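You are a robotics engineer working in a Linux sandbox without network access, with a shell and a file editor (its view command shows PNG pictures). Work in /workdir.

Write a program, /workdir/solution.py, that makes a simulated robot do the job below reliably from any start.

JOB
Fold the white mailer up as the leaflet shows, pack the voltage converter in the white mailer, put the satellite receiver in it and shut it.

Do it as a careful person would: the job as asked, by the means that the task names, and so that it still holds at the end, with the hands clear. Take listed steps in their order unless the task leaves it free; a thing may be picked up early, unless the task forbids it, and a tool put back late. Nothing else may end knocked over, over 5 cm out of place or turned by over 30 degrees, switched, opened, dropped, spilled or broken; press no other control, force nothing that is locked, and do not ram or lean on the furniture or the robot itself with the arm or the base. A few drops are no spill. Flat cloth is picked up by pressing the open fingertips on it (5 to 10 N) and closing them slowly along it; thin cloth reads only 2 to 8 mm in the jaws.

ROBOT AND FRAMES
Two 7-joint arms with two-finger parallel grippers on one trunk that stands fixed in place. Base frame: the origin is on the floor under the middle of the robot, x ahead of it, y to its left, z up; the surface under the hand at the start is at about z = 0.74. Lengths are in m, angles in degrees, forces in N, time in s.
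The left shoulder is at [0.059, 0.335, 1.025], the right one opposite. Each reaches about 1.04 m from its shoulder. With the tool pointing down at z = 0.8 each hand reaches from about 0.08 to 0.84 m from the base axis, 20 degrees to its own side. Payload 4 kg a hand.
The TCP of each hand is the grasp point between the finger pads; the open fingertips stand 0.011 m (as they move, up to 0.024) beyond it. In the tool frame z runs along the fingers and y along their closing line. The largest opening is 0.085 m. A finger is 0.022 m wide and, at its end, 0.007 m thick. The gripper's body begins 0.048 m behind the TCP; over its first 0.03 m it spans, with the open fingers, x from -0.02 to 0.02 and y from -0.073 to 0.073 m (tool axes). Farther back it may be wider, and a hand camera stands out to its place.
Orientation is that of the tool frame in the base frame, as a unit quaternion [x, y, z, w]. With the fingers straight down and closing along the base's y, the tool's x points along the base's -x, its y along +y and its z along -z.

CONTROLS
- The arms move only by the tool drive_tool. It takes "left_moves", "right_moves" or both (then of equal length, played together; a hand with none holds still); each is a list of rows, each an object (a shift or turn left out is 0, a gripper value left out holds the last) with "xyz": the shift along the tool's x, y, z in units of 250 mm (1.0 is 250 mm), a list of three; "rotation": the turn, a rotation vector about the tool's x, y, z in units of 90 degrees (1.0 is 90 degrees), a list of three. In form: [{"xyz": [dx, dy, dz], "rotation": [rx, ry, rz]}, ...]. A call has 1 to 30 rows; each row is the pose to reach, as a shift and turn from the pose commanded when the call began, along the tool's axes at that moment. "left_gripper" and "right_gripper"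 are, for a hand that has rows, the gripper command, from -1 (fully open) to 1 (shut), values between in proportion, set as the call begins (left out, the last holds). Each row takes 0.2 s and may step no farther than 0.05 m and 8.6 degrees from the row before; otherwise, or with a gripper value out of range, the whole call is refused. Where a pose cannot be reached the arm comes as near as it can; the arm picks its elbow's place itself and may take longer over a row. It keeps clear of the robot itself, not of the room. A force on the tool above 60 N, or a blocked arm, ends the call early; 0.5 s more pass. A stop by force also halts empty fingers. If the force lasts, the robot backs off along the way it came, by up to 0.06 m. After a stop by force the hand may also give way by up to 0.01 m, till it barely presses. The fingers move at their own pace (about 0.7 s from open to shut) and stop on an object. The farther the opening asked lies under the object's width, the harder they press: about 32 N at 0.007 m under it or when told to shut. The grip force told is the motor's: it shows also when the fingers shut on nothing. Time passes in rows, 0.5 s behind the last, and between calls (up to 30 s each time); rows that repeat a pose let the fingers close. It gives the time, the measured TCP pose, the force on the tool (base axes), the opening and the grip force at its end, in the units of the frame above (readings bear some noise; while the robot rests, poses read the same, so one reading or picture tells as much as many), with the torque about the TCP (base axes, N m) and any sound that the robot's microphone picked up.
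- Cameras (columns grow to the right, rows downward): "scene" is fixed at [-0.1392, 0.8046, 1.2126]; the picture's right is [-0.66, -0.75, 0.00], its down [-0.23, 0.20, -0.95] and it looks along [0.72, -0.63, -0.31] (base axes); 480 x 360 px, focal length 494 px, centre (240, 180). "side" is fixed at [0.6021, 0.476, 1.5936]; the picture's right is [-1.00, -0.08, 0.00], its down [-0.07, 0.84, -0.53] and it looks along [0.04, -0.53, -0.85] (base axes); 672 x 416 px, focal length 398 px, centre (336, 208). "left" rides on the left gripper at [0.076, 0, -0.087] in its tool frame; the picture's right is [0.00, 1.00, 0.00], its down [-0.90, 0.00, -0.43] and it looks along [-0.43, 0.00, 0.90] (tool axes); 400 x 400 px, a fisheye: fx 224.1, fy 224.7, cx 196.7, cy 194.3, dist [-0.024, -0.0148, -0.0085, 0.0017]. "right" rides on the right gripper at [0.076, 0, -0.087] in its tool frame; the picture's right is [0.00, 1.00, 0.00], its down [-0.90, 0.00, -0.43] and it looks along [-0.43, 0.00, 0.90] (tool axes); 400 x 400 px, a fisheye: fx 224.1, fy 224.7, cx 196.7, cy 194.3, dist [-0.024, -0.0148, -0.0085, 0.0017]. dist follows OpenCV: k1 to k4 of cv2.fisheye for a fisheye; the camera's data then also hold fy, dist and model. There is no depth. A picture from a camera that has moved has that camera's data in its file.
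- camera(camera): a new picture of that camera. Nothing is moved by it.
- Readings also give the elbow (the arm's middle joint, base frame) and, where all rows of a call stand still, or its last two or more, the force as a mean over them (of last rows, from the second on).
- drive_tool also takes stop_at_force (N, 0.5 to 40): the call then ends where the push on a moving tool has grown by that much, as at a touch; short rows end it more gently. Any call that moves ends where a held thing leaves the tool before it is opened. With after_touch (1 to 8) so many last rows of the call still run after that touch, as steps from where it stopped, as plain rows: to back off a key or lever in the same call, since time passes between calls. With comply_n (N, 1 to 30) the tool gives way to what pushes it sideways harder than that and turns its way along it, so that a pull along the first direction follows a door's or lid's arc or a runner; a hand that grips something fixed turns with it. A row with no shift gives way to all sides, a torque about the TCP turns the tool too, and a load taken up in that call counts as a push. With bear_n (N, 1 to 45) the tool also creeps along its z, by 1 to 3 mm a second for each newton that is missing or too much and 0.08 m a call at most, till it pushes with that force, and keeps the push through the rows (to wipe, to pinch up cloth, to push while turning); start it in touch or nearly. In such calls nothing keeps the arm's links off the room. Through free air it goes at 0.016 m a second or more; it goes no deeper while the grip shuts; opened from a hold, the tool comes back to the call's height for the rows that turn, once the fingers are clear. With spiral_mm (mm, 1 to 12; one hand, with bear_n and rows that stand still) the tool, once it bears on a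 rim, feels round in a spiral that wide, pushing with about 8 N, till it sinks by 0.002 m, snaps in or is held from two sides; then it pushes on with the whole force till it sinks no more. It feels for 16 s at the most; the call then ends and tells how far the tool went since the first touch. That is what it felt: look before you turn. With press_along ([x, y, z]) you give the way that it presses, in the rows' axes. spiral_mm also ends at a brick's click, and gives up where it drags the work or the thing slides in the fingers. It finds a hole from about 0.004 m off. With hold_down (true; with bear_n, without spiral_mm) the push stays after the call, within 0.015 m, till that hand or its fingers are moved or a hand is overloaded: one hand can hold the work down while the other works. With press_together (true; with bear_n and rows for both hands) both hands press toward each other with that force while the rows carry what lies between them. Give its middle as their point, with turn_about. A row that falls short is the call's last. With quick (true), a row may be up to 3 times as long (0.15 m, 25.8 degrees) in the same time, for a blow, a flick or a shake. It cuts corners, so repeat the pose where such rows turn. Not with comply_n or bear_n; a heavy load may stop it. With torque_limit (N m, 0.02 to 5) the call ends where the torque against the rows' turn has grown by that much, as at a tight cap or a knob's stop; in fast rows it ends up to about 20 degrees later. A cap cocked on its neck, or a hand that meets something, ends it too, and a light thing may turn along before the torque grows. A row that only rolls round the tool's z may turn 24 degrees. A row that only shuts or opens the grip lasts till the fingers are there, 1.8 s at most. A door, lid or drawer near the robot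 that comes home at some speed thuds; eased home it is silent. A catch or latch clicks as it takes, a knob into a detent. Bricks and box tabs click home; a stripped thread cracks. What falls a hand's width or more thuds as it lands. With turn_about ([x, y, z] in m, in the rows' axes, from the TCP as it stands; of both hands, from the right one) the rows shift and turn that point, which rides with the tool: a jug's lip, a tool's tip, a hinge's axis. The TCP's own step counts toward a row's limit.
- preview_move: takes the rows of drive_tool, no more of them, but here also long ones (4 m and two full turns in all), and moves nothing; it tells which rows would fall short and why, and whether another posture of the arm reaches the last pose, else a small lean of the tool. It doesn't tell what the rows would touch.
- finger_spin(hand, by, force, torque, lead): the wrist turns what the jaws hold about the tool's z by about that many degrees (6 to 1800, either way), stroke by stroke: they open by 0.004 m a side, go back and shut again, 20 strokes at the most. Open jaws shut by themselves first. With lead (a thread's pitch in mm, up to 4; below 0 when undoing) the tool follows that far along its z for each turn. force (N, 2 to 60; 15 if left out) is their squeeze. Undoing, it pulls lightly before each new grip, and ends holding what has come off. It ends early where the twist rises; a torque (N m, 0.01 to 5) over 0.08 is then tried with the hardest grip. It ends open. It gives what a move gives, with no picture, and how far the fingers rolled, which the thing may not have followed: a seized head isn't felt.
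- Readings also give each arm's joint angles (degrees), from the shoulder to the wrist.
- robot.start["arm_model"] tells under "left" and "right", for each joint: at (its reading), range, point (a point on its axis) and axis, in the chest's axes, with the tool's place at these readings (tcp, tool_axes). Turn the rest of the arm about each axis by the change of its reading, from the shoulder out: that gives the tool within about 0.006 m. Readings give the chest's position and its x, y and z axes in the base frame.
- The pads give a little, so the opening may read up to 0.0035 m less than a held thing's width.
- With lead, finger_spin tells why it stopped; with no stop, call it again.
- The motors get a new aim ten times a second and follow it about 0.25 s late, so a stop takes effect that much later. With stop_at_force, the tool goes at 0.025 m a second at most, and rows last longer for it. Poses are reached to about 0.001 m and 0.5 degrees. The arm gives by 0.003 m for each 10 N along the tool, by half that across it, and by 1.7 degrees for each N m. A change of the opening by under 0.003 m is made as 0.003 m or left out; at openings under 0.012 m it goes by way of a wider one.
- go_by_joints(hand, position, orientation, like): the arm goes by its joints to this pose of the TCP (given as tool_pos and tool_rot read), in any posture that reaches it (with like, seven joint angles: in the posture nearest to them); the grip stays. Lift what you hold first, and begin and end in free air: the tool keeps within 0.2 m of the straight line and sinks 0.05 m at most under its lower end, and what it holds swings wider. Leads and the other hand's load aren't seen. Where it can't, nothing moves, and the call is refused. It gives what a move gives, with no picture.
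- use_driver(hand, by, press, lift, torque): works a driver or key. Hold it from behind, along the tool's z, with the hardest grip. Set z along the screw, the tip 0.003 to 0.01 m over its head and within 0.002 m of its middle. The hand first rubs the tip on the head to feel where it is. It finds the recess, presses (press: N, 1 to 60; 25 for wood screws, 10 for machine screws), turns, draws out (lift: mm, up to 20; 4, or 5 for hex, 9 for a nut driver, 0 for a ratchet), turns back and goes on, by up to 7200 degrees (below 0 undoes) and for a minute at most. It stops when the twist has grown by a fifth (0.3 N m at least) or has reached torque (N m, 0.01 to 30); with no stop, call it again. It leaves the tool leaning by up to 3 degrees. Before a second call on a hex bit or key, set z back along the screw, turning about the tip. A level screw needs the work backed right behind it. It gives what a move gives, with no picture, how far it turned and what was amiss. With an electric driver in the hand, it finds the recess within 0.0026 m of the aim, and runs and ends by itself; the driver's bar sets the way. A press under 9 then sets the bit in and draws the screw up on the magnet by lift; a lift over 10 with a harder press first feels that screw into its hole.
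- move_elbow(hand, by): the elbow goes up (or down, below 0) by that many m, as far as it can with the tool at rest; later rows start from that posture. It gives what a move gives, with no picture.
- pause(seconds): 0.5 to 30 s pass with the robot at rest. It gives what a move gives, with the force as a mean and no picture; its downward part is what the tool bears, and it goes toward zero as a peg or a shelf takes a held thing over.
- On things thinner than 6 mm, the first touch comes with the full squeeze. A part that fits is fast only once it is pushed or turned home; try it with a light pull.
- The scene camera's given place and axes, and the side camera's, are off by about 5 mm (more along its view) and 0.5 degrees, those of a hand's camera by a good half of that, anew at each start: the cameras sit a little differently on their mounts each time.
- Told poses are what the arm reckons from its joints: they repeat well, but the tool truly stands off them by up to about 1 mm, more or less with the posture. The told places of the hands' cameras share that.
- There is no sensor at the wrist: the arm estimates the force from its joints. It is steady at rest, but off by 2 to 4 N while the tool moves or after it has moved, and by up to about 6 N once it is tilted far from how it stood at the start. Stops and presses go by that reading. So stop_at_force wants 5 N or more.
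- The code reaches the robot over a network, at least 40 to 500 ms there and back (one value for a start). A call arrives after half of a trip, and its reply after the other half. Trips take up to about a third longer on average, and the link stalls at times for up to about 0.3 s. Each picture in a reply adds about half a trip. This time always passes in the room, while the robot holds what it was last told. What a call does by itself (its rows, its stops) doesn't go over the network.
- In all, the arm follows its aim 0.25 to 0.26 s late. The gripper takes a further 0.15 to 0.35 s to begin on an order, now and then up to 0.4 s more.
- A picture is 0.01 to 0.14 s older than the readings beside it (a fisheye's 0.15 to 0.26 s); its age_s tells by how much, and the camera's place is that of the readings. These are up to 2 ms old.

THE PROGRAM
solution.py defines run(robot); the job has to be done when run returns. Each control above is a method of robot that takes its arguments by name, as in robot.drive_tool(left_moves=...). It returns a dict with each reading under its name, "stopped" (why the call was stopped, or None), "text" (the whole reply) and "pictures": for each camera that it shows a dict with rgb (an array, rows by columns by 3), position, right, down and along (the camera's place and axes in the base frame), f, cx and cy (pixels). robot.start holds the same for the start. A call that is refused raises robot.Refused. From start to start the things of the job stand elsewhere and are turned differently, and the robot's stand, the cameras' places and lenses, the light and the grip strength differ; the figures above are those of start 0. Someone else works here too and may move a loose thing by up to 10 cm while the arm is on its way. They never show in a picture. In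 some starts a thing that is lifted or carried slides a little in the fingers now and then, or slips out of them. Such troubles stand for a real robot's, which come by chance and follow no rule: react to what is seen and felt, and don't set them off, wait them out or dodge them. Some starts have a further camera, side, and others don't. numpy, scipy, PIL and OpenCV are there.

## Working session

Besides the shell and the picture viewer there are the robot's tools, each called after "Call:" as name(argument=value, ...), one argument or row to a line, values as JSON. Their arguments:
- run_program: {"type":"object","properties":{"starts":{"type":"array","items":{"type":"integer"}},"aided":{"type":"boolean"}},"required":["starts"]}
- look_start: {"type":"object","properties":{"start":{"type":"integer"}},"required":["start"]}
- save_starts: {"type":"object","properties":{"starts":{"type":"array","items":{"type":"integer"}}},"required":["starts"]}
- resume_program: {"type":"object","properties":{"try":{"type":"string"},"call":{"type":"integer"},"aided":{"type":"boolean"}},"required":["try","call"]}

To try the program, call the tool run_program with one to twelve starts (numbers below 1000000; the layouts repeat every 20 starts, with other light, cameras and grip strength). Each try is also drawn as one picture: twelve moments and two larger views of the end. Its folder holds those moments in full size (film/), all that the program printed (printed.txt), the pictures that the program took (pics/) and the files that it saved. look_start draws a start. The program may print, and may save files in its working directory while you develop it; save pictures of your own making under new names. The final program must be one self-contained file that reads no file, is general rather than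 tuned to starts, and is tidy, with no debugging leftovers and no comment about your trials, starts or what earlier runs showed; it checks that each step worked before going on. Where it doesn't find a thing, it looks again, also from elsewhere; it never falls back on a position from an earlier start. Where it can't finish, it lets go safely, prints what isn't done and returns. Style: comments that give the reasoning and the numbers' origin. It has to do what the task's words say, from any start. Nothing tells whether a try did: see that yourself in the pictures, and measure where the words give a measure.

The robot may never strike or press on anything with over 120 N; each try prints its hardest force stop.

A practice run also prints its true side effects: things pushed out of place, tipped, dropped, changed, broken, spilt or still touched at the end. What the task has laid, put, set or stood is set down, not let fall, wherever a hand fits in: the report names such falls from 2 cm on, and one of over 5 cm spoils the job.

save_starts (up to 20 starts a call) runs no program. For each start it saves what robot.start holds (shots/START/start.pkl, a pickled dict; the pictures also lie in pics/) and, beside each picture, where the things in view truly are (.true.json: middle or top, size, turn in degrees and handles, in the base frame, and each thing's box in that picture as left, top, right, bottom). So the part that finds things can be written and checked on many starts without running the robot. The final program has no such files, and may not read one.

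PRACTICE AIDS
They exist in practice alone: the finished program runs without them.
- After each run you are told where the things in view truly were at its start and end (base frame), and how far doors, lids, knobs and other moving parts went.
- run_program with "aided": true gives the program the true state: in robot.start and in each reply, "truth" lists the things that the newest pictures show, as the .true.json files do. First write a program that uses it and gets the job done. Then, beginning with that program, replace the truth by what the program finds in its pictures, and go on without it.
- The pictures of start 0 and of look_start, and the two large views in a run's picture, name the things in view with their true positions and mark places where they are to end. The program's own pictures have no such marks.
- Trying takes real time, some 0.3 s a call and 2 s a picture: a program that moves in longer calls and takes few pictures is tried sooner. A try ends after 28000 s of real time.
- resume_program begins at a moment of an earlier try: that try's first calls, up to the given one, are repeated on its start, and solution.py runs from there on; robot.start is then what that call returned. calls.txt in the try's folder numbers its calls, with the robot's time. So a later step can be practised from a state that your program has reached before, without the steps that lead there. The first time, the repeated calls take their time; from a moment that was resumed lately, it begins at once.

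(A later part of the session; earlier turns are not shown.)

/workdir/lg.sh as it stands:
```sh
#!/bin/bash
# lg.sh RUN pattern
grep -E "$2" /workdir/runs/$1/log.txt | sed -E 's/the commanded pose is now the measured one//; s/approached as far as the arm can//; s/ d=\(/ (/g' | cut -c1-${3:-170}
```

```bash
cd /workdir; for s in 40 45 55; do echo "#### $s"; ./lg.sh 069_start$s "UPSET|MOVED|STOP|hook|back fold|Stopped|goal|short|reach|pinch" 140 | cut -c1-140 | awk '{$2="";print}' | head -${N:-24}; done
```

```text
#### 40
MOVED  white mailer [0.619 0.128 0.741] -> [0.596, 0.095, 0.742] -100.0 hands [0.5698, 0.2175, 0.8471] [0.5861, -0.0559, 0.8475]
[25/9]  goal 0.575 0.085 (-1.7,4.2,0.1)
[34/15]  goal 0.575 0.085 (-0.9,0.7,-0.1)
[44/16]  hook lag=8.6 aimed=-12.8 R(31.1,-110.3,-0.5) F(3,-14,4) w85.6 o42 (-1.0,4.2,0.2)
[45/16]  hooktop lag=8.7 R(31.9,-100.0,27.2) F(2,-14,1) w85.6 o41 (-0.9,6.9,0.8) FW=27
[59/22]  goal 0.495 0.085 (-0.8,-0.8,-0.1)
[67/23]  hook lag=5.4 aimed=-7.1 R(108.0,202.7,1.8) F(-1,10,2) w85.2 o43 (-0.7,0.2,-0.2)
[69/23]  hooktop lag=-0.9 R(104.6,156.3,97.9) F(-1,-0,-0) w84.8 o43 (-0.6,0.0,-0.4) L=6
[70/23]  hook lag=5.3 aimed=-6.5 R(107.3,201.7,2.2) F(0,10,2) w85.6 o43 (-0.5,0.2,-0.3)
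[72/23]  hooktop lag=0.5 R(106.9,156.0,86.7) F(3,1,1) w85.2 o42 (-0.6,0.1,-0.5) BW=17 RLW=11 L=40
[74/23]  hook lag=7.3 aimed=-9.3 R(107.2,199.7,3.7) F(3,11,2) w85.6 o42 (-0.5,0.1,-0.5) BW=-0 RLW=1 L=14
[75/23]  hooktop lag=0.8 R(106.7,154.6,77.6) F(4,3,1) w85.2 o42 (-0.3,0.0,-0.5) BW=15 RLW=11 L=43
[75/23]  UPSET the edge slips off the pad (-0.3,0.0,-0.5)
[80/25]  goal 0.495 0.085 (-0.5,0.4,-0.0) tilt1
[88/26]  hook lag=4.6 aimed=-10.7 R(105.9,198.8,4.2) F(2,7,4) w85.6 o44 (-1.4,-0.2,-0.0)
[90/26]  hooktop lag=0.3 R(103.0,153.3,99.4) F(-1,1,-1) w85.2 o44 (-1.3,-0.2,-0.0) BW=21 RLW=10 L=39
[91/26]  hook lag=5.8 aimed=-6.5 R(106.2,197.9,4.2) F(0,10,2) w85.6 o44 (-1.3,-0.1,-0.1) BW=-0 RLW=2 L=17
[93/26]  hooktop lag=0.2 R(103.4,152.0,87.6) F(1,0,-1) w85.2 o44 (-1.2,-0.1,-0.1) BW=22 RLW=10 L=38
[94/26]  hook lag=8.0 aimed=-7.5 R(107.0,198.2,4.6) F(1,10,3) w85.6 o44 (-0.8,-0.1,-0.1) BW=-0 RLW=2 L=16
[95/26]  hooktop lag=1.2 R(105.9,153.6,76.4) F(1,1,0) w85.2 o44 (-0.8,-0.1,-0.1) BW=19 RLW=11 L=39
[97/26]  back fold R(114.7,30.4,133.9) F(-1,1,2) w85.2 o44 (-0.9,-0.1,-0.2) BW=74 RLW=7
[101/28]  goal 0.495 0.085 (0.1,-1.0,0.2)
[108/29]  back fold R(113.8,-58.6,76.6) F(0,-1,1) w85.2 o46 (-1.3,-0.1,-0.3) RLW=4 L=34
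[112/31]  goal 0.495 0.085 (-1.1,-0.2,-0.1)
#### 45
MOVED  white mailer [0.464 0.137 0.741] -> [0.541, 0.076, 0.742] -78.0 hands [0.5724, 0.1937, 0.8469] [0.5462, -0.0783, 0.8472]
[19/7]  goal 0.545 0.065 (-1.5,-0.1,-0.2)
[28/13]  goal 0.545 0.065 (0.3,0.1,0.2)
[36/14]  hook lag=8.2 aimed=-12.5 R(30.2,-110.1,-0.2) F(2,-13,2) w85.5 o41 (-0.2,4.2,0.8)
[37/14]  hooktop lag=8.9 R(31.4,-100.0,27.4) F(1,-13,-0) w85.5 o40 (0.2,7.0,1.4) FW=27
[51/20]  goal 0.475 0.085 (0.3,-0.5,0.2)
[59/21]  hook lag=5.4 aimed=-6.8 R(107.5,203.2,1.9) F(1,10,-1) w85.5 o45 (0.3,-0.3,0.3)
[61/21]  hooktop lag=-0.2 R(104.4,157.3,98.2) F(-1,1,-2) w85.1 o45 (0.3,-0.4,0.2) L=6
[62/21]  hook lag=5.3 aimed=-6.5 R(107.1,202.1,2.7) F(1,12,-0) w85.5 o45 (0.4,-0.3,0.2)
[64/21]  hooktop lag=1.0 R(107.2,156.8,87.1) F(3,4,-1) w85.1 o45 (0.6,-0.5,0.0) BW=17 L=40 RLW=11
[66/21]  hook lag=7.1 aimed=-9.3 R(106.6,200.0,4.4) F(1,12,1) w85.5 o45 (0.6,-0.4,0.1) BW=-0 L=14 RLW=2
[67/21]  hooktop lag=1.0 R(106.0,154.9,77.3) F(1,4,-3) w85.1 o45 (1.0,-0.5,0.0) BW=16 L=42 RLW=11
[67/21]  UPSET the edge slips off the pad (1.0,-0.5,0.0)
[72/23]  goal 0.475 0.085 (-0.2,-0.1,0.2) tilt1
[80/24]  hook lag=4.5 aimed=-9.7 R(106.1,199.6,2.4) F(0,8,-0) w85.5 o44 (-1.1,-0.2,0.4)
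[82/24]  hooktop lag=0.0 R(103.8,153.9,98.9) F(1,2,-2) w85.1 o44 (-0.7,-0.3,0.4) BW=20 L=39 RLW=10
[83/24]  hook lag=6.5 aimed=-6.5 R(106.5,199.5,3.1) F(1,10,-0) w85.5 o44 (-0.7,-0.2,0.4) BW=-0 L=15 RLW=2
[85/24]  hooktop lag=0.0 R(102.9,153.2,88.0) F(-0,2,-3) w85.1 o44 (-0.7,-0.4,0.3) BW=22 L=38 RLW=11
[86/24]  hook lag=7.3 aimed=-7.5 R(106.6,199.2,4.3) F(1,12,1) w85.5 o44 (-0.6,-0.3,0.2) BW=-0 L=15 RLW=2
[87/24]  hooktop lag=0.4 R(105.0,153.5,77.1) F(1,2,-2) w85.1 o44 (-0.6,-0.3,0.2) BW=19 L=40 RLW=11
[87/24]  UPSET the edge slips off the pad (-0.6,-0.3,0.2)
[92/26]  goal 0.475 0.085 (-0.3,0.3,0.4) tilt4
[100/27]  hook lag=4.8 aimed=-9.8 R(106.9,199.6,2.8) F(0,8,0) w85.5 o45 (-1.0,-0.1,0.3) BW=-0
[102/27]  hooktop lag=0.2 R(103.1,154.2,98.9) F(0,2,-2) w85.1 o45 (-0.8,-0.2,0.3) BW=22 L=37 RLW=10
#### 55
>  left hand out of reach, : row 7 (row 7: joint 4 at its end (1 is at the shoulder); short by 0.012 m and 0.0 degrees) [-39.2, 61.1, -
>  left hand out of reach, : row 1 (row 1: joint 4 at its end (1 is at the shoulder); short by 0.008 m and 1.0 degrees) [-38.8, 62.6, -
>  left hand out of reach, : row 2 (row 2: joint 4 at its end (1 is at the shoulder); short by 0.01 m and 0.0 degrees) [-37.8, 65.9, -8
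>  left hand out of reach, : row 5 (row 5: joint 4 at its end (1 is at the shoulder); short by 0.022 m and 0.0 degrees) [-41.3, 57.1,
>  left hand out of reach, : row 1 (row 1: joint 4 at its end (1 is at the shoulder); short by 0.011 m and 0.0 degrees) [-40.2, 60.9,
>  left hand out of reach, : row 2 (row 2: joint 4 at its end (1 is at the shoulder); short by 0.01 m and 0.0 degrees) [-39.3, 64.3, -
>  left hand out of reach, : row 5 (row 5: joint 4 at its end (1 is at the shoulder); short by 0.02 m and 0.0 degrees) [-40.9, 57.6, -
>  left hand out of reach, : row 1 (row 1: joint 4 at its end (1 is at the shoulder); short by 0.011 m and 0.0 degrees) [-40.1, 61.0,
>  left hand out of reach, : row 2 (row 2: joint 4 at its end (1 is at the shoulder); short by 0.01 m and 0.0 degrees) [-38.9, 64.5, -
>  left hand out of reach, : row 5 (row 5: joint 4 at its end (1 is at the shoulder); short by 0.02 m and 0.0 degrees) [-40.1, 57.9, -
>  left hand out of reach, : row 1 (row 1: joint 4 at its end (1 is at the shoulder); short by 0.011 m and 1.0 degrees) [-39.8, 61.3,
>  left hand out of reach, : row 2 (row 2: joint 4 at its end (1 is at the shoulder); short by 0.01 m and 0.0 degrees) [-38.7, 64.8, -
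[48/17]  goal 0.460 0.085 (2.1,1.2,-0.1)
>  left hand out of reach, : row 5 (row 5: joint 4 at its end (1 is at the shoulder); short by 0.012 m and 0.0 degrees) [-39.2, 61.1,
>  left hand out of reach, : row 1 (row 1: joint 4 at its end (1 is at the shoulder); short by 0.008 m and 1.0 degrees) [-39.0, 62.6,
>  left hand out of reach, : row 2 (row 2: joint 4 at its end (1 is at the shoulder); short by 0.01 m and 0.0 degrees) [-38.1, 65.9, -
>  left hand out of reach, : row 5 (row 5: joint 4 at its end (1 is at the shoulder); short by 0.012 m and 0.0 degrees) [-39.2, 60.9,
>  left hand out of reach, : row 1 (row 1: joint 4 at its end (1 is at the shoulder); short by 0.01 m and 1.0 degrees) [-39.0, 61.9, -
>  left hand out of reach, : row 2 (row 2: joint 4 at its end (1 is at the shoulder); short by 0.01 m and 0.0 degrees) [-38.0, 65.3, -
>  left hand out of reach, : row 5 (row 5: joint 4 at its end (1 is at the shoulder); short by 0.012 m and 0.0 degrees) [-39.2, 61.3,
>  left hand out of reach, : row 1 (row 1: joint 4 at its end (1 is at the shoulder); short by 0.009 m and 1.0 degrees) [-38.9, 62.1,
>  left hand out of reach, : row 2 (row 2: joint 4 at its end (1 is at the shoulder); short by 0.01 m and 0.0 degrees) [-37.7, 65.4, -
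>  left hand out of reach, : row 5 (row 5: joint 4 at its end (1 is at the shoulder); short by 0.011 m and 0.0 degrees) [-39.2, 61.0,
>  left hand out of reach, : row 1 (row 1: joint 4 at its end (1 is at the shoulder); short by 0.008 m and 0.0 degrees) [-39.1, 62.7,
```

```bash
cd /workdir; for s in 41 42 49 51 52 54 56; do echo "#### $s"; awk '/raise the back/,/right ears/' runs/069_start$s/log.txt | grep -E "hook|back fold" | sed -E 's/ d=\([^)]*\)//; s/ w8[0-9.]+ o[0-9]+//' | awk '{$2="";print}' | head -5;  grep -E "UPSET" runs/069_start$s/log.txt | sed -E 's/ d=\([^)]*\)//' | cut -c1-100| head -2; done
```

```text
#### 41
[50/17]  hook lag=4.6 aimed=-5.5 R(107.6,203.7,1.5) F(-0,12,1)
[52/17]  hooktop lag=0.3 R(104.7,158.2,98.5) F(1,3,1) L=6
[53/17]  hook lag=5.4 aimed=-6.5 R(107.0,202.7,2.2) F(-0,12,-0)
[55/17]  hooktop lag=1.4 R(107.2,157.6,87.5) F(4,6,-0) BW=18 RLW=11 L=39
[57/17]  back fold R(114.1,31.1,134.1) F(0,5,0) BW=79 RLW=7 L=35
[154/34] 347s UPSET the mailer has moved 
[165/38] 365s UPSET a finger came down on the wall RWT=86 BW=91 RLW=-34 L=88
#### 42
[61/21]  hook lag=5.4 aimed=-6.8 R(107.4,203.2,2.1) F(1,8,-0)
[63/21]  hooktop lag=4.2 R(107.3,161.7,101.7) F(4,5,3) BW=33 L=15 RLW=7
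[65/21]  back fold R(114.3,30.7,133.3) F(0,-1,-0) BW=95 L=8
[75/24]  back fold R(114.2,-58.7,76.5) F(0,2,2) L=13 RLW=9
#### 49
[51/17]  hook lag=5.5 aimed=-7.1 R(106.5,203.3,2.5) F(0,9,-1)
[53/17]  hooktop lag=0.4 R(104.4,157.7,98.8) F(0,0,-1) L=5
[54/17]  hook lag=5.6 aimed=-6.5 R(106.9,202.2,2.7) F(0,8,-1)
[56/17]  hooktop lag=1.5 R(107.2,157.3,86.8) F(2,3,-0) BW=16 RLW=11 L=41
[58/17]  back fold R(114.3,31.1,134.2) F(0,1,1) BW=75 RLW=7
[176/32] 341s UPSET the inner wall does not come up to the outer one 
[205/37] 388s UPSET the inner wall does not come up to the outer one 
#### 51
[45/15]  hook lag=4.3 aimed=-5.5 R(108.1,203.2,0.7) F(-2,7,-0)
[47/15]  hooktop lag=3.5 R(108.2,161.2,100.2) F(3,6,-1) L=23 BW=27 RLW=8
[49/15]  back fold R(114.5,30.2,134.3) F(1,1,-2) L=16 BW=91
[59/18]  back fold R(114.2,-58.1,77.0) F(1,1,0) L=17 RLW=6
[134/29] 286s UPSET the inner wall does not come up to the outer one 
#### 52
[45/15]  hook lag=5.3 aimed=-6.9 R(107.6,203.0,1.2) F(1,11,-0)
[47/15]  hooktop lag=0.3 R(104.4,157.7,98.4) F(-0,-0,0) L=6
[48/15]  hook lag=5.8 aimed=-6.5 R(107.1,202.4,1.8) F(2,9,1)
[50/15]  hooktop lag=2.0 R(106.7,158.1,87.7) F(4,4,1) L=38 BW=18 RLW=10
[52/15]  back fold R(113.9,30.5,133.9) F(1,1,2) L=34 BW=79 RLW=7
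[148/34] 316s UPSET the mailer has moved 
[164/39] 337s UPSET the mailer has moved 
#### 54
[54/19]  hook lag=5.4 aimed=-6.9 R(107.1,203.2,1.1) F(1,8,-2)
[56/19]  hooktop lag=-0.2 R(104.5,157.1,98.5) F(-0,1,-2) L=5
[57/19]  hook lag=5.9 aimed=-6.5 R(107.0,202.6,2.4) F(3,8,-1)
[59/19]  hooktop lag=2.0 R(106.8,158.2,88.4) F(4,5,-1) BW=17 L=39 RLW=11
[61/19]  back fold R(113.6,30.0,134.0) F(1,4,2) BW=78 L=36 RLW=7
[170/38] 414s UPSET the side wall is not between the fingers 
[183/42] 435s UPSET a finger came down on the wall BW=91 L=88 RLW=-30 RWT=90 RIW=89
#### 56
[66/23]  hook lag=5.4 aimed=-7.7 R(106.6,202.6,2.9) F(-0,10,0)
[68/23]  hooktop lag=-0.1 R(105.1,156.5,98.0) F(-0,1,-0) BW=4 L=4
[69/23]  hook lag=5.8 aimed=-6.5 R(107.0,201.7,1.2) F(1,9,2) BW=1
[71/23]  hooktop lag=2.9 R(107.5,158.3,89.3) F(1,4,3) RLW=11 BW=22 L=31
[73/23]  back fold R(114.2,30.6,133.7) F(-0,-0,2) RLW=6 BW=85 L=24
[177/38] 391s UPSET the side wall is not between the fingers 
```

```bash
cd /workdir; for r in 065_start23 066_start23; do echo $r; sed -E 's/ d=\([^)]*\).*//; s/ w8[0-9.]+ o[0-9]+//' runs/$r/log.txt | cut -c1-150 | head -14; done; awk '/raise the back/,/crease it/' runs/069_start45/log.txt | grep -vE "judge|look" | head -7 | cut -c1-160
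```

```text
065_start23
  MOVED [1] white mailer [0.463 0.085 0.741] -> [0.487, 0.137, 0.742] -93.0 hands [0.4985, 0.2549, 1.0516] [0.6221, -0.0071, 0.7699]
[4] 113s survey 952
[4] 113s goal 0.550 0.085
[6] 118s drag L(133.1,10.9,4.6) F(-0,-2,6) w0.0 o5
[6] 118s drag R(132.2,10.9,4.6) F(0,0,5) w0.0 o6
  MOVED [7] white mailer [0.487 0.137 0.741] -> [0.54, 0.092, 0.742] -91.0 hands [0.5618, 0.2167, 0.8467] [0.5637, -0.0562, 0.8457]
[12] 124s look5 lr before
  (truth taken)
[21] 137s calibrated 0.54 -0.16 [[0.88, 1.28, -1.45, 0.11, 0.54, 0.01], [1.42, -1.28, -2.57, 0.01, 0.02, -0.09]]
[27] 147s look12 r before
Traceback (most recent call last):
  File "solution.py", line 1166, in run
    try: _run(robot)
         ~~~~^^^^^^^
066_start23
[106.14784071 198.24968302  16.        ]
[54] 107s z=22 lag=[1.8 3.7 2.5] back wall=6.1 lid=4.9 right lid wing=2.6 R(107.9,201.2,24.5) F(0,5,0)
[55] 108s z=28 lag=[1.8 3.6 2.5] back wall=7.6 lid=6.1 right lid wing=3.1 R(107.9,200.1,30.5) F(1,5,-1)
[56] 110s z=38.0 lag=[1.7 3.5 2. ] back wall=10.0 lid=7.8 right lid wing=3.9 R(107.9,197.6,40.0) F(2,5,-0)
[57] 111s z=50.0 lag=[1.6 3.1 1.6] back wall=13.2 lid=10.2 right lid wing=4.6 R(107.8,193.4,51.6) F(3,4,-1)
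[58] 112s z=62.0 lag=[1.6 3.  1.7] back wall=16.8 lid=12.0 right lid wing=5.2 R(107.8,188.4,63.7) F(2,3,-1)
[59] 114s z=74.0 lag=[-0.5  0.1 -0. ] back wall=2.1 lid=0.5 right lid wing=0.7 R(105.7,179.3,74.0) F(1,-0,-0)
[60] 116s z=86.0 lag=[-0.5 -0.  -0.4] back wall=2.1 lid=0.5 right lid wing=0.7 R(105.6,171.4,85.6) F(2,0,0)
[61] 117s z=98.0 lag=[-0.2  0.2 -0.2] back wall=2.1 lid=0.5 right lid wing=0.7 R(105.9,162.0,97.8) F(1,1,0)
[62] 119s z=52.8 lag=[ 0.2 -0.1 -0.6] back wall=2.1 lid=0.5 right lid wing=0.7 R(106.3,189.2,52.2) F(1,-1,-0)
[63] 120s z=32.1 lag=[ 0.   0.3 -0.6] back wall=2.1 lid=0.5 right lid wing=0.7 R(106.2,195.9,31.5) F(1,0,1)
[63] 120s END
[42/16] 71s == raise the back wall d=(0.1,-0.6,0.3) 
[44/16] 76s drag L(132.3,10.9,4.7) F(2,-4,4) w0.0 o5 d=(0.1,-0.6,0.3) 
[44/16] 76s drag R(133.6,11.6,4.6) F(0,-0,5) w0.0 o4 d=(0.1,-0.6,0.3) 
[51/20] 84s goal 0.475 0.085 d=(0.3,-0.5,0.2) 
[56/21] 90s glance 253 d=(0.2,-0.3,0.3) before d=(0.2,-0.4,0.3) 
[59/21] 98s hook lag=5.4 aimed=-6.8 R(107.5,203.2,1.9) F(1,10,-1) w85.5 o45 d=(0.3,-0.3,0.3) 
[61/21] 106s hooktop lag=-0.2 R(104.4,157.3,98.2) F(-1,1,-2) w85.1 o45 d=(0.3,-0.4,0.2) L=6
```

```bash
cd /workdir; grep -m2 "out of reach" runs/069_start55/log.txt | cut -c1-260; f(){ awk "/$2/,/$3/" runs/069_start$1/log.txt | grep -vE "judge|look |RETRY" | sed -E 's/ d=\(/ (/g' | awk '{$2="";print}' | cut -c1-135 | head -$4; }; echo; f 51 "lock the right" "lock the left" 20; echo; f 56 "lock the left" "UPSET" 14
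```

```text
  > [5] left hand out of reach, approached as far as the arm can: row 7 (row 7: joint 4 at its end (1 is at the shoulder); short by 0.012 m and 0.0 degrees) [-39.2, 61.1, -86.0, 145.0, 88.8, 57.1, 73.0] [23.8, 39.6, -21.6, 110.8, 35.8, 20.8, 109.5]
  > [6] left hand out of reach, approached as far as the arm can: row 1 (row 1: joint 4 at its end (1 is at the shoulder); short by 0.008 m and 1.0 degrees) [-38.8, 62.6, -85.9, 145.2, 90.0, 58.4, 72.1] [23.8, 39.6, -21.6, 110.8, 35.8, 20.8, 109.4]

[101/28]  == lock the right side wall (-1.2,0.4,-0.1)
[101/28]  goal 0.460 0.085 (-1.2,0.4,-0.1)
[106/29]  glance 72 (-2.5,1.1,-0.3) before (-1.1,0.4,-0.1)
[109/29]  hook lag=6.1 aimed=-8.4 R(216.8,1.3,-0.1) F(9,1,-1) w61.1 o45 (-2.4,1.4,-0.4)
[110/29]  hooktop lag=2.8 R(197.2,1.4,47.0) F(6,-0,-2) w60.8 o45 (-2.5,1.5,-0.5) RIW=19 RWT=27
[112/29]  side over R(52.8,0.2,85.0) F(3,-0,1) w60.1 o45 (-2.2,1.7,-0.5) RIW=16 RBE=109 ROW=101 RFE=110
[115/29]  ears touch L(90.1,3.7,61.6) F(0,-0,8) w87.7 o-4 (-5.5,1.4,-0.5) BW=57 RIW=7 RWT=12 RBE=86 ROW=49 RFE=90 FW=61
STOP  stopped in row 2 (left hand): the held thing left the tool; the commanded pose is now the measured one [-0.6, 0.2, 2.1] [-1.1, 0.
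[117/29]  ears L(90.0,0.9,59.6) F(1,0,7) w59.2 o-3 (-5.4,1.5,-0.5) BW=70 FW=73
[118/29]  ears L(89.7,0.4,56.0) F(-0,0,5) w39.1 o-3 (-5.4,1.5,-0.5) BW=78 FW=81
[119/29]  ears L(87.9,5.9,48.1) F(2,-2,13) w20.1 o-3 (-5.4,1.6,-0.5) LBE=91 BW=87 FW=92
[121/29]  rolled R(46.8,3.1,36.8) F(1,1,3) w56.7 o13 (-5.4,1.5,-0.6) RIW=16 RWT=79 RBE=89 ROW=86
[126/29]  squeeze R(104.7,2.2,34.0) F(-9,-1,12) w52.4 o13 (-4.4,1.5,-0.6) RIW=21 ROW=82
[128/29]  squeeze R(100.4,1.6,25.5) F(-0,2,2) w62.3 o12 (-4.3,1.5,-0.7) RWT=74 ROW=88
[130/29]  squeeze R(99.1,1.1,25.5) F(3,0,7) w64.5 o13 (-4.3,1.5,-0.7)
[132/29]  squeeze R(99.0,1.6,26.3) F(4,1,6) w67.3 o13 (-4.3,1.5,-0.7)
[134/29]  squeeze R(98.4,1.9,25.5) F(2,0,6) w67.9 o12 (-4.3,1.5,-0.7) RWT=71
[134/29]  UPSET the inner wall does not come up to the outer one (-4.3,1.5,-0.7)
[141/32]  glance 80 (0.0,0.6,0.1) before (0.0,0.9,0.2)
[143/32]  ears touch L(88.7,3.4,61.0) F(2,-0,11) w86.8 o-2 (0.1,0.6,0.0) FW=73

[155/37]  == lock the left side wall (-0.6,1.4,0.4)
[161/37]  pinch R(89.2,1.9,30.3) F(-1,-2,11) w9.7 o1 (-1.9,4.0,0.0)
[162/38]  glance 72 (1.0,2.4,0.5) before (-2.1,4.0,0.0)
[166/38]  hook lag=5.7 aimed=-10.0 L(214.7,0.1,-0.2) F(8,-0,2) w61.2 o16 (4.2,2.5,1.1)
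[167/38]  hooktop lag=1.7 L(193.9,0.6,47.7) F(3,2,3) w60.7 o12 (5.0,2.5,1.0) LWT=30 LIW=16
[169/38]  side over L(98.3,-3.3,92.9) F(45,2,27) w67.1 o18 (33.1,1.0,1.4) LOW=48 LWT=36 LIW=5
[172/38]  rolled L(48.3,0.0,34.8) F(0,-0,2) w49.5 o11 (0.7,1.2,0.8) LFE=86 LOW=23 LWT=17
[177/38]  squeeze L(90.9,0.9,21.8) F(-3,-1,2) w3.3 o9 (0.7,1.4,0.5) LFE=90 LBE=90
[177/38]  UPSET the side wall is not between the fingers (0.7,1.4,0.5)
Stopped:  mailer is not to be seen. Not done: lock the left side wall, pack the voltage converter, pack the satellite receiver, fold in
[196/48]  END (108.6,2.1,1.6)
```

```bash
cd /workdir; ls; wc -l src/*.py; cat mk.sh; cat src/a_geo.py
```

```text
b1.py
chk.py
ed.py
exp.py
geo.py
ikm.py
last.sh
lg.sh
lib.py
log.txt
mk.sh
model.py
ov.py
pics
plan.py
poses.pkl
rs.py
runs
s2.sh
short.sh
shots
sk.py
solution.py
src
src_old
start0
t1.py
t10.py
t11.py
t12.py
t13.py
t14.py
t15.py
t16.py
t17.py
t18.py
t19.py
t2.py
t20.py
t21.py
t22.py
t23.py
t24.py
t25.py
t26.py
t27.py
t28.py
t29.py
t3.py
t30.py
t4.py
t5.py
t6.py
t7.py
t8.py
t9.py
tools_common.py
v
vt.py
  102 src/a_geo.py
  153 src/b_vis.py
  199 src/c_arm.py
  133 src/d_look.py
  356 src/e_fold.py
   81 src/f_pack.py
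  289 src/g_job.py
   87 src/z_dev.py
 1400 total
#!/bin/bash
cd /workdir; cat src/[a-y]_*.py src/z_dev.py $1 > solution.py; python chk.py
import cv2
import numpy as np
from scipy.optimize import least_squares
from scipy.spatial.transform import Rotation

TABLE = 0.74
X, Y, Z = np.eye(3)


def sind(a):
    return np.sin(np.radians(a))


def cosd(a):
    return np.cos(np.radians(a))


def unit(v):
    return v / np.linalg.norm(v, axis=-1, keepdims=True)


def rot(axis, degrees):
    return Rotation.from_rotvec(np.asarray(axis) * np.radians(degrees)).as_matrix()


def turn_between(a, b):
    """The turn from orientation a to b, as a rotation vector in a's axes."""
    return Rotation.from_matrix(a.T @ b).as_rotvec()


def wrap(degrees, period=360):
    return (degrees + period / 2) % period - period / 2


class Place:
    """Where a thing lies on the table. Its own axes are u, v, z, in mm; at yaw -90
    u points to the robot's right and v away from it."""

    def __init__(self, x, y, yaw):
        self.x, self.y, self.yaw = x, y, yaw
        self.origin = np.array([x, y, TABLE])
        self.axes = rot(Z, yaw)

    def base(self, q):
        return self.origin + np.asarray(q, float) @ self.axes.T / 1000

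    def local(self, p):
        return (p - self.origin) @ self.axes * 1000

    def shifted(self, u, v, turn=0):
        return Place(*self.base([u, v, 0])[:2], self.yaw + turn)

    def toward(self, other, part):
        x, y, _ = self.origin + (other.origin - self.origin) * part
        return Place(x, y, self.yaw + wrap(other.yaw - self.yaw) * part)

    def near(self, other, mm, degrees):
        return (np.linalg.norm(self.local(other.origin)) < mm
                and abs(wrap(self.yaw - other.yaw)) < degrees)


CARD = 3.0


def panel_table():
    """name: (parent, a point on the hinge, the hinge's axis, outline), on the flat blank."""
    def both_sides(half):
        return half + [(-u, v) for u, v in reversed(half)]

    panels = {
        'floor': (None, (0, 0), X, both_sides([(93.4, -54), (93.4, 54)])),
        'front': ('floor', (0, -54), -X, both_sides([(5, -106), (12, -114.5), (90, -114.5), (90, -54)])),
        'back': ('floor', (0, 54), X, both_sides([(90, 54), (90, 115)])),
        'lid': ('back', (0, 115), X, both_sides([(82, 115), (82, 219.5)])),
        'flap': ('lid', (0, 219.5), X, both_sides([(77, 219.5), (77, 255), (71, 268), (58, 274)])),
    }
    tabs = [(u, v + middle) for middle in (-28, 28) for u, v in ((219, -11), (222.8, -9), (222.8, 9), (219, 11))]
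    for side, s in (('right', 1), ('left', -1)):
        ear = [(90, 57), (139, 57), (139, 97), (115, 112), (90, 112)]
        for name, parent, outline in (
                ('outer', 'floor', [(93.4, -54), (154.3, -54), (154.3, 54), (93.4, 54)]),
                ('top', side + ' outer', [(154.3, -52), (161, -52), (161, 52), (154.3, 52)]),
                ('inner', side + ' top', [(161, -51), (219, -48)] + tabs + [(219, 48), (161, 51)]),
                ('front ear', 'front', [(u, -v) for u, v in ear]),
                ('back ear', 'back', ear),
                ('wing', 'lid', [(82, 117), (95, 120), (110, 130), (123, 144), (134, 160), (134, 194), (82, 212)])):
            panels[f'{side} {name}'] = (parent, (s * outline[0][0], 0), -s * Y, [(s * u, v) for u, v in outline])
    return panels


PANELS = panel_table()


def folded(angles):
    """name: (corners, normal) of each panel's middle plane, with the hinges at these angles."""
    frames, shape = {None: (np.eye(3), np.zeros(3))}, {}
    for name, (parent, point, axis, outline) in PANELS.items():
        R0, t0 = frames[parent]
        R, hinge = rot(axis, angles.get(name, 0)), np.array([*point, CARD / 2])
        R, t = frames[name] = R0 @ R, R0 @ (hinge - R @ hinge) + t0
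        shape[name] = np.c_[outline, np.full(len(outline), CARD / 2)] @ R.T + t, R[:, 2]
    return shape
```

```bash
cd /workdir; cat src/e_fold.py
```

```text
def home(hand):
    """Clear of the mailer, with the camera on it."""
    return hand.at(100, 55, 245, roll=5)


def aside(hand):
    return hand.at(230, -20, 200, fwd=10, roll=30)


def go_home(*hands):
    for hand in hands:
        hand.fly(home(hand))
    hands[0].go()


def press(hand, newtons, gap, stiffness=2.4):
    """From gap mm above a surface, sinks the aim till the arm's give makes this force."""
    start, depth = hand.last, 0.6 * newtons / stiffness
    hand.lift(-gap, 10).lift(-depth, 4).go()
    for _ in range(3):
        if hand.load > newtons - 4:
            return
        hand.lift(-min((newtons - hand.load) / stiffness, 9), 4).go()
    if hand.load < newtons - 10:
        raise Upset('nothing bears the hand')


def hold_flat(hand, u, v, out):
    """Pins the card to the table with the outer edge of the shut fingers."""
    tip = SHUT + [0, -7.5, 0]
    hand.grip(0).fly(hand.at(u + 10, v, 90, out, tip=tip), hand.at(u, v, 25, out, tip=tip)).go()
    press(hand, 45, 22)


def let_go(hand, z=90):
    """Takes a holding hand straight up."""
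    hand.lift(15, 8)
    hand.lift(z - hand.rig.box.local(hand.last[0])[2] + 24, 40)


def hook(hand, edge, normal, hinge_normal, radius, top, push, more, **tool):
    """Starts a flat panel up: a pad pushes against its edge and rises, taking it along by friction."""
    edge, normal, hinge_normal = (np.array([*q, 0.0]) for q in (edge, normal, hinge_normal))
    tip, sunk, r = tool['tip'], -2.2 * Z, radius - 0.7 * push

    def plan(points, step=40):
        return hand.plan([hand.at(*q, **tool) for q in points], step)

    def arc(z):
        inward = np.sqrt(r * r - raised ** 2) - np.sqrt(r * r - z * z)
        return edge - (push + more * min(z / 50, 1)) * normal - inward * hinge_normal + (z - raised) * Z

    hand.fly(hand.at(*edge + 7 * normal + 40 * Z, **tool)).go()
    for attempt in range(3):
        plan([edge + 7 * normal + z * Z for z in (20, 10, 5, 2.5, 1, 0)] + [edge + 6 * normal + sunk] * 2)
        plan([edge - d * normal + sunk for d in [*np.arange(-4, push, 2), push]] + [edge - push * normal]).go()
        aimed = -push
        for _ in range(3):
            lag = (hand.where(tip) - edge) @ normal - aimed
            if abs(lag - push) < 1.2:
                break
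            aimed -= push - lag
            plan([edge + aimed * normal + sunk, edge + aimed * normal]).go()
        else:
            raise Upset('no edge was felt')
        note(hand, f'hook lag={lag:.1f} aimed={aimed:.1f}', tip)
        edge = edge + (aimed + lag) * normal
        raised, height = r * sind(4 * attempt), r * sind(top)
        plan([arc(z) for z in [*np.arange(raised + 1, raised + 10), *np.arange(raised + 10, 30, 2), *np.arange(max(30, raised + 10), height, 4), height]]).go()
        lag = (hand.where(tip) - arc(height)) @ hinge_normal
        note(hand, f'hooktop lag={lag:.1f}', tip)
        low = arc(max(r * sind(top * 0.3), raised))
        plan([arc(r * sind(top * 0.75)), arc(r * sind(top * 0.5)), low, low + (push + more + 7) * normal], 15)
        if lag > 1.2:
            return edge
        push += 1
    raise Upset('the edge slips off the pad')


def front_wall(rig):
    hand, u, length, hinge = rig.right, 30, 60.5, -54
    tool = dict(fwd=3, roll=90, tip=fingertip(85, -1))
    angle, rig.angles['front'] = rig.angles.get('front', 0), 68

    def behind(a, back=0, up=0):
        if a < 90:
            return hand.at(u, hinge - (length - 3.5) * cosd(a) - back, length * sind(a) - 12 + up, **tool)
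        r = length - 12
        return hand.at(u, hinge + 1 - r * cosd(a) - 1.5 * sind(a), 2.5 + r * sind(a) - 1.5 * cosd(a), **tool)

    start = max(14, angle - 6)
    hand.grip(85).fly(hand.at(u + 60, -125, 120, **tool))
    if angle < 12:
        hinge = hook(hand, (u, hinge - length), (0, -1), (0, -1), length, 32, 9, 3, **tool)[1] + length
    else:
        hand.fly(behind(start, 13, 50)).go()
    hand.plan([behind(start, 13, 1.5)] + [behind(a) for a in [*range(start, 138, 6), 140]], 10).go()
    note(hand, 'front fold', tool['tip'])
    hand.plan([behind(a) for a in range(140, 60, -12)] + [hand.at(u, -95, z, **tool) for z in (50, 100)], 20).go()


def back_wall(rig, top):
    hand, radius = rig.right, 150
    tool = dict(fwd=-3, roll=90, tip=fingertip(85, 1))
    angle, rig.angles['back'] = rig.angles.get('back', 0), 0.55 * top - 13

    def at(a, r, drop):
        return hand.at(114, 54 + r * cosd(a), r * sind(a) - drop, **tool)

    def behind(a):
        return at(a, radius - 0.5, 14) if a < 90 else at(a, radius - 14, 0)

    start = max(8, angle - 6)
    hand.grip(85)
    if angle < 12:
        hand.fly(hand.at(130, 150, 130, yaw=-19, **tool))
        hook(hand, (108, 204.5), (sind(19), cosd(19)), (0, 1), radius + 0.5, 42, 5.5, 3, yaw=-19, **tool)
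    else:
        hand.fly(at(start, radius + 8, -70)).go()
    hand.plan([at(start, radius + 10, 14)], 20)
    hand.plan([behind(a) for a in [*range(start, top, 5), top]], 15).go()
    note(hand, 'back fold', tool['tip'])
    low = top / 2 - 12
    hand.plan([behind(a) for a in np.arange(top, low, -8)] + [at(low, radius, 14), at(low, radius, -56)], 25).go()


EAR_PATHS = {
    'back': [(158, 75, 80, 18, 18), (160, 88, 40, 19, 18), (154, 97, 24, 22, 18), (142, 98, 20, 26, 18),
             (141, 80, 21, 28, 18), (140, 70, 23, 28, 18), (136, 57, 27, 28, 17), (129, 45, 29, 28, 15),
             (120, 35, 30, 26, 12), (110, 28, 32, 23, 10), (99, 25, 34, 20, 8), (87, 27, 37, 17, 6),
             (75, 33, 39, 15, 4), (63, 42, 35, 15, 4), (54, 53, 29, 15, 4)],
    'front': [(130, -106, 80, 0, -6), (130, -106, 35, 0, -6), (131, -90, 32, 0, -5), (132, -75, 29, 0, -2),
              (131, -58, 28, 0, 2), (127, -45, 29, 0, 3), (120, -35, 30, 0, 4), (110, -28, 32, 0, 5),
              (99, -25, 34, 0, 6), (87, -27, 37, 2, 6), (76, -32, 39, 3, 6), (64, -41, 35, 4, 6), (55, -51, 30, 4, 6)],
}


def ear(hand, wall):
    keys = EAR_PATHS[wall]
    path = [hand.at(*key) for key in keys]
    hand.rig.angles.update({f'{hand.name} {wall} ear': 87, wall: 56})
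    if wall == 'back':
        hand.fly(hand.at(165, 30, 170, 10, 10))
    hand.grip(0).fly(path[0]).go()
    hand.plan(path[1:4], 10).go()
    hand.plan(path[4:-4], 10).plan(path[-4:], 8).go()
    note(hand, 'ear top')
    u, v, _, out, fwd = keys[-6]
    hand.plan(path[-2:-7:-1] + [hand.at(u + 8, v, 90, out, fwd)], 20).go()


def raise_side(hand):
    width = 60
    tip = fingertip(width, -1)
    hand.grip(width).fly(hand.at(226, 0, 120, 4, tip=tip))
    hook(hand, (219, 0), (1, 0), (1, 0), 85, 35, 6.5, 1.5, out=4, tip=tip + [0, 0, 0.5])

    def behind(a):
        r, out = np.interp(a, [5, 20, 35, 70], [120, 113, 110, 108]), np.interp(a, [5, 30, 70], [8, 12, 15])
        return 93.4 + r * cosd(a) - 9 * sind(out), 1.5 + r * sind(a) - 9 * cosd(out), out, min(8, a / 7)

    def plan(keys, step):
        return hand.plan([hand.at(u, 0, z, out, fwd, tip=tip) for u, z, out, fwd in keys], step)

    over = [(110, 102, 17, 8), (95, 104, 20, 8), (78, 102, 23, 8), (62, 95, 25, 8), (53, 85, 25, 8)]
    plan([(226, 3, 8, 0)] + [behind(a) for a in [*range(5, 27, 3), *range(30, 71, 5)]], 12)
    plan(over, 8).go()
    note(hand, 'side over', tip)
    plan(over[::-1] + [(140, 92, 15, 8), (165, 88, 10, 8)], 12)
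    plan([(165, 135, 10, 8)], 25).go()


def hold_ears(hand):
    def at(z, width, fwd=0, v=0, u=90):
        return hand.at(u, v, z, fwd=fwd, roll=90, tip=fingertip(width))

    hand.grip(85).fly(at(100, 85, v=2)).go()
    hand.plan([at(70, 85, v=2), at(62, 85, v=2), at(57, 85, v=2)], 15).go()
    note(hand, 'ears touch', fingertip(85))
    for width, z in ((60, 57), (40, 55)):
        hand.grip(width).plan([at(z, width)] * 2).go()
        note(hand, 'ears', fingertip(width))
    hand.grip(20).plan([at(51, 20, 4, 2), at(48, 20, 8, 4, 88), at(45, 20, 10, 5, 88), at(43, 20, 10, 5, 88)]).go()
    note(hand, 'ears', fingertip(20))


def roll_side(hand):
    def plan(keys, width, step=40):
        return hand.plan([hand.at(u, 0, z, out, 8, tip=fingertip(width, 1)) for u, z, out in keys], step)

    hand.grip(50)
    plan([(170, 135, 5), (170, 85, 5)], 50, 20)
    plan([(150, 88, 5), (125, 100, 5), (105, 105, 10), (85, 105, 17), (66, 99, 25), (55, 86, 30), (52, 74, 30)], 50, 8)
    plan([(51, 62, 24), (49, 48, 14), (48, 34, 0)], 50, 6).go()
    note(hand, 'rolled', fingertip(50, 1))
    hand.grip(35)
    plan([(62, 26, 0)] * 3, 35).go()


def squeeze_side(hand):
    steps = [(24, 24), (19, 17), (16, 10), (13, 0)]
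    for _ in range(5):
        for width, order in steps:
            hand.grip(order).plan([hand.at(95.5, 0, 21, fwd=8, tip=fingertip(width, -1))] * 3).go()
        note(hand, f'squeeze', fingertip(hand.width, -1))
        if hand.width < 7:
            raise Upset('the side wall is not between the fingers')
        if hand.width < 12:
            return
        steps = [(hand.width + 4, hand.width + 4), (hand.width - 3, 0)]
    raise Upset('the inner wall does not come up to the outer one')


WALL = 90.3


def latch_side(hand):
    rig = hand.rig

    def at(v, z, fwd):
        return hand.at(WALL, v, z, fwd=fwd)

    hand.grip(16).plan([at(0, 22, 8)] * 3 + [at(10, 27, 20), at(25, 33, 35), at(37, 36, 45)], 10)
    for _ in range(3):
        hand.plan([at(37, 27, 45)], 5).go()
        hand.grip(0).wait(4).go()
        note(hand, 'shut')
        hand.plan([at(37, 12, 45)], 3).go()
        for _ in range(5):
            limit = 44 if rig.clicks >= 2 else 51
            if hand.load > limit - 2:
                break
            hand.lift(-min((limit - hand.load) / 2.2, 6), 2).go()
        hand.wait(5).plan([at(37, 22, 45)], 5).go()
        note(hand, f'eased clicks={rig.clicks}')
        if rig.clicks >= 2:
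            break
        hand.grip(16).plan([at(37, 33, 45)] * 3)
    hand.go()
    hand.grip(25).plan([at(37, 26, 45)] * 2 + [at(35, 36, 45), at(25, 38, 35)], 12)
    hand.plan([at(5, 70, 30), at(-30, 125, 20)], 25).go()


def take_wall(hand, goal, depth, v=-10, z=42, fwd=22):
    """Pinches a finished side wall, slides the box to goal and presses it on the table."""
    rig = hand.rig
    hand.grip(35).fly(hand.at(WALL, -40, 125, fwd=22)).go()
    hand.plan([hand.at(WALL, -22, 74, fwd=22)], 30)
    if hand.feel(hand.at(WALL, -14, 50, fwd=22)):
        raise Upset('a finger came down on the wall')
    hand.plan([hand.at(WALL, v, z, fwd=fwd)], 20).go()
    hand.grip(0).wait(1).go()
    if not 7 < hand.width < 12:
        raise Upset('the wall is not between the fingers')
    hand.plan([hand.at(WALL, v, z, fwd=fwd, place=rig.box.toward(goal, k / 4)) for k in range(1, 5)], 15)
    rig.box = goal
    hand.lift(-depth, 3).go()
    note(hand, 'pinch')


def leave_wall(hand, depth):
    hand.lift(depth, 4).go()
    hand.grip(28).wait(3).plan([hand.at(WALL, -20, 68, fwd=22), hand.at(WALL, -40, 125, fwd=22)], 30).go()


WING_PATH = [(180, -10, 160, 10, 10, 30), (172, 78, 130, 14, 0, 15), (124, 78, 110, 28, 0), (120, 66.5, 106, 30, 0),
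             (121.5, 51.5, 106, 30, 3), (116.6, 35, 106, 30, 6), (104.5, 22, 106, 28, 10), (91, 16, 106, 25, 15),
             (72, 16, 108, 20, 22), (54.5, 25.5, 110, 15, 28), (46.5, 36.5, 110, 12, 30), (44.5, 44, 110, 12, 30),
             (44, 49, 110, 12, 30)]


def wing(hand):
    path = [hand.at(*key) for key in WING_PATH]
    hand.rig.angles[hand.name + ' wing'] = 94
    hand.grip(0).fly(path[0]).go()
    hand.plan(path[1:3], 30).go()
    hand.plan(path[3:], 8).wait(4).go()
    note(hand, 'wing top')
    hand.plan(path[-2:-7:-1] + [hand.at(110, -5, 125, 25, 15), hand.at(130, -30, 150, 15, 15)], 15).go()


def on_flap(lid, flap, r):
    """(v, z) on the tuck flap's outer face, r mm from its hinge, with lid and flap at these angles."""
    a = lid + flap
    return 54 - 104.5 * sind(lid) - r * sind(a) + 1.5 * cosd(a), 62.5 + 104.5 * cosd(lid) + r * cosd(a) + 1.5 * sind(a)


def tuck_flap(rig):
    hand = rig.right
    start, rig.angles['flap'] = rig.angles.get('flap', 0), 56
    v, z = on_flap(0, start, 54.5)
    deeper = 3.5 + 2 * rig.tries
    hand.grip(0).fly(hand.at(110, -30, 240, 10, 10), hand.at(0, 40, 250, 10, 10)).go()
    hand.plan([hand.at(0, v + 1, z + 5, 10, 10)], 15).plan([hand.at(0, v, z - deeper, 10, 10)], 2)
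    for lid, flap in ((3, 8), (6, 17), (5, 30), (4, 50), (3, 70), (2, 90), (0, 110)):
        v, z = on_flap(lid, flap, 54.5)
        if flap > start:
            hand.plan([hand.at(0, v, z - deeper * (flap < 60), 10, 15 if flap < 100 else 25)], 6)
    hand.go()
    note(hand, 'flap')
    hand.plan([hand.at(0, -25, 170, 10, 20), hand.at(0, -25, 220, 10, 20)], 15).go()


def shut_lid(rig):
    hand, stop = rig.right, rig.left
    lid, flap = rig.angles.get('lid', 0), rig.angles['flap'] + 4

    def behind(u, v, z):
        return stop.at(u, v, z, 50, -15, 180, 20)

    def front_finger(lid, flap, above=0):
        v, z = on_flap(lid, flap, 30)
        return hand.at(0, v, z + above, fwd=np.interp(lid, [30, 70], [-15, 24]), roll=90, tip=fingertip(40, -1))

    def rear_finger(lid, fwd, width=55, r=64):
        return hand.at(0, 54 - r * sind(lid) + 1.5 * cosd(lid), 62.5 + r * cosd(lid) + 1.5 * sind(lid),
                       fwd=fwd, roll=90, tip=fingertip(width, 1))

    stop.grip(0).fly(stop.at(190, 0, 140, 25, 10, 60), behind(150, 110, 90), behind(60, 95, 55))
    hand.grip(40).fly(hand.at(60, -10, 250, roll=60), front_finger(lid, flap, 45)).go()
    stop.plan([behind(10, 73, 35)], 25).plan([behind(10, 66.3, 35)], 3)
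    hand.plan([front_finger(lid, flap, 5)], 10).wait(3)
    hand.plan([front_finger(lid, a) for a in (30, 60, 90, 116) if a > flap], 8)
    hand.plan([front_finger(a, 119) for a in (15, 30, 45, 60, 65, 70) if a > lid], 8).go()
    note(hand, 'tucked')
    rig.angles.update(lid=91, flap=88)
    hand.grip(55).plan([rear_finger(70, 24, 40), rear_finger(72, 18), rear_finger(74, 12)])
    hand.plan([rear_finger(80, 0), rear_finger(85, -5), rear_finger(97, -5)], 4).go()
    note(hand, 'lid down')
    hand.lift(100)
    stop.plan([behind(20, 85, 45), behind(150, 110, 110)], 30).go()
    stop.fly(stop.at(190, 0, 160, 25, 10, 60))


def drag(rig, goal):
    """Slides the blank with a fingertip of each hand on its outer walls."""
    start, corner = rig.box, SHUT + [11, -7.6, 0]

    def at(hand, place, z):
        return hand.at(140, 0, z, 10, 10, yaw=-hand.side * wrap(place.yaw + 90), tip=corner, place=place)

    for hand in rig.hands:
        hand.grip(0).fly(at(hand, start, 110), at(hand, start, 25))
    rig.play()
    n = 1 + int(max(np.linalg.norm(start.local(goal.origin)) / 12, abs(wrap(goal.yaw - start.yaw)) / 3))
    for hand in rig.hands:
        hand.plan([at(hand, start, 6)], 10).plan([at(hand, start, -1)], 3)
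    rig.play()
    note(rig.left, 'drag'), note(rig.right, 'drag')
    for hand in rig.hands:
        hand.plan([at(hand, start.toward(goal, k / n), -1) for k in range(1, n + 1)]).wait(1)
        hand.plan([at(hand, goal, 8)], 4).plan([at(hand, goal, 80)])
    rig.play()
    rig.box = goal
```

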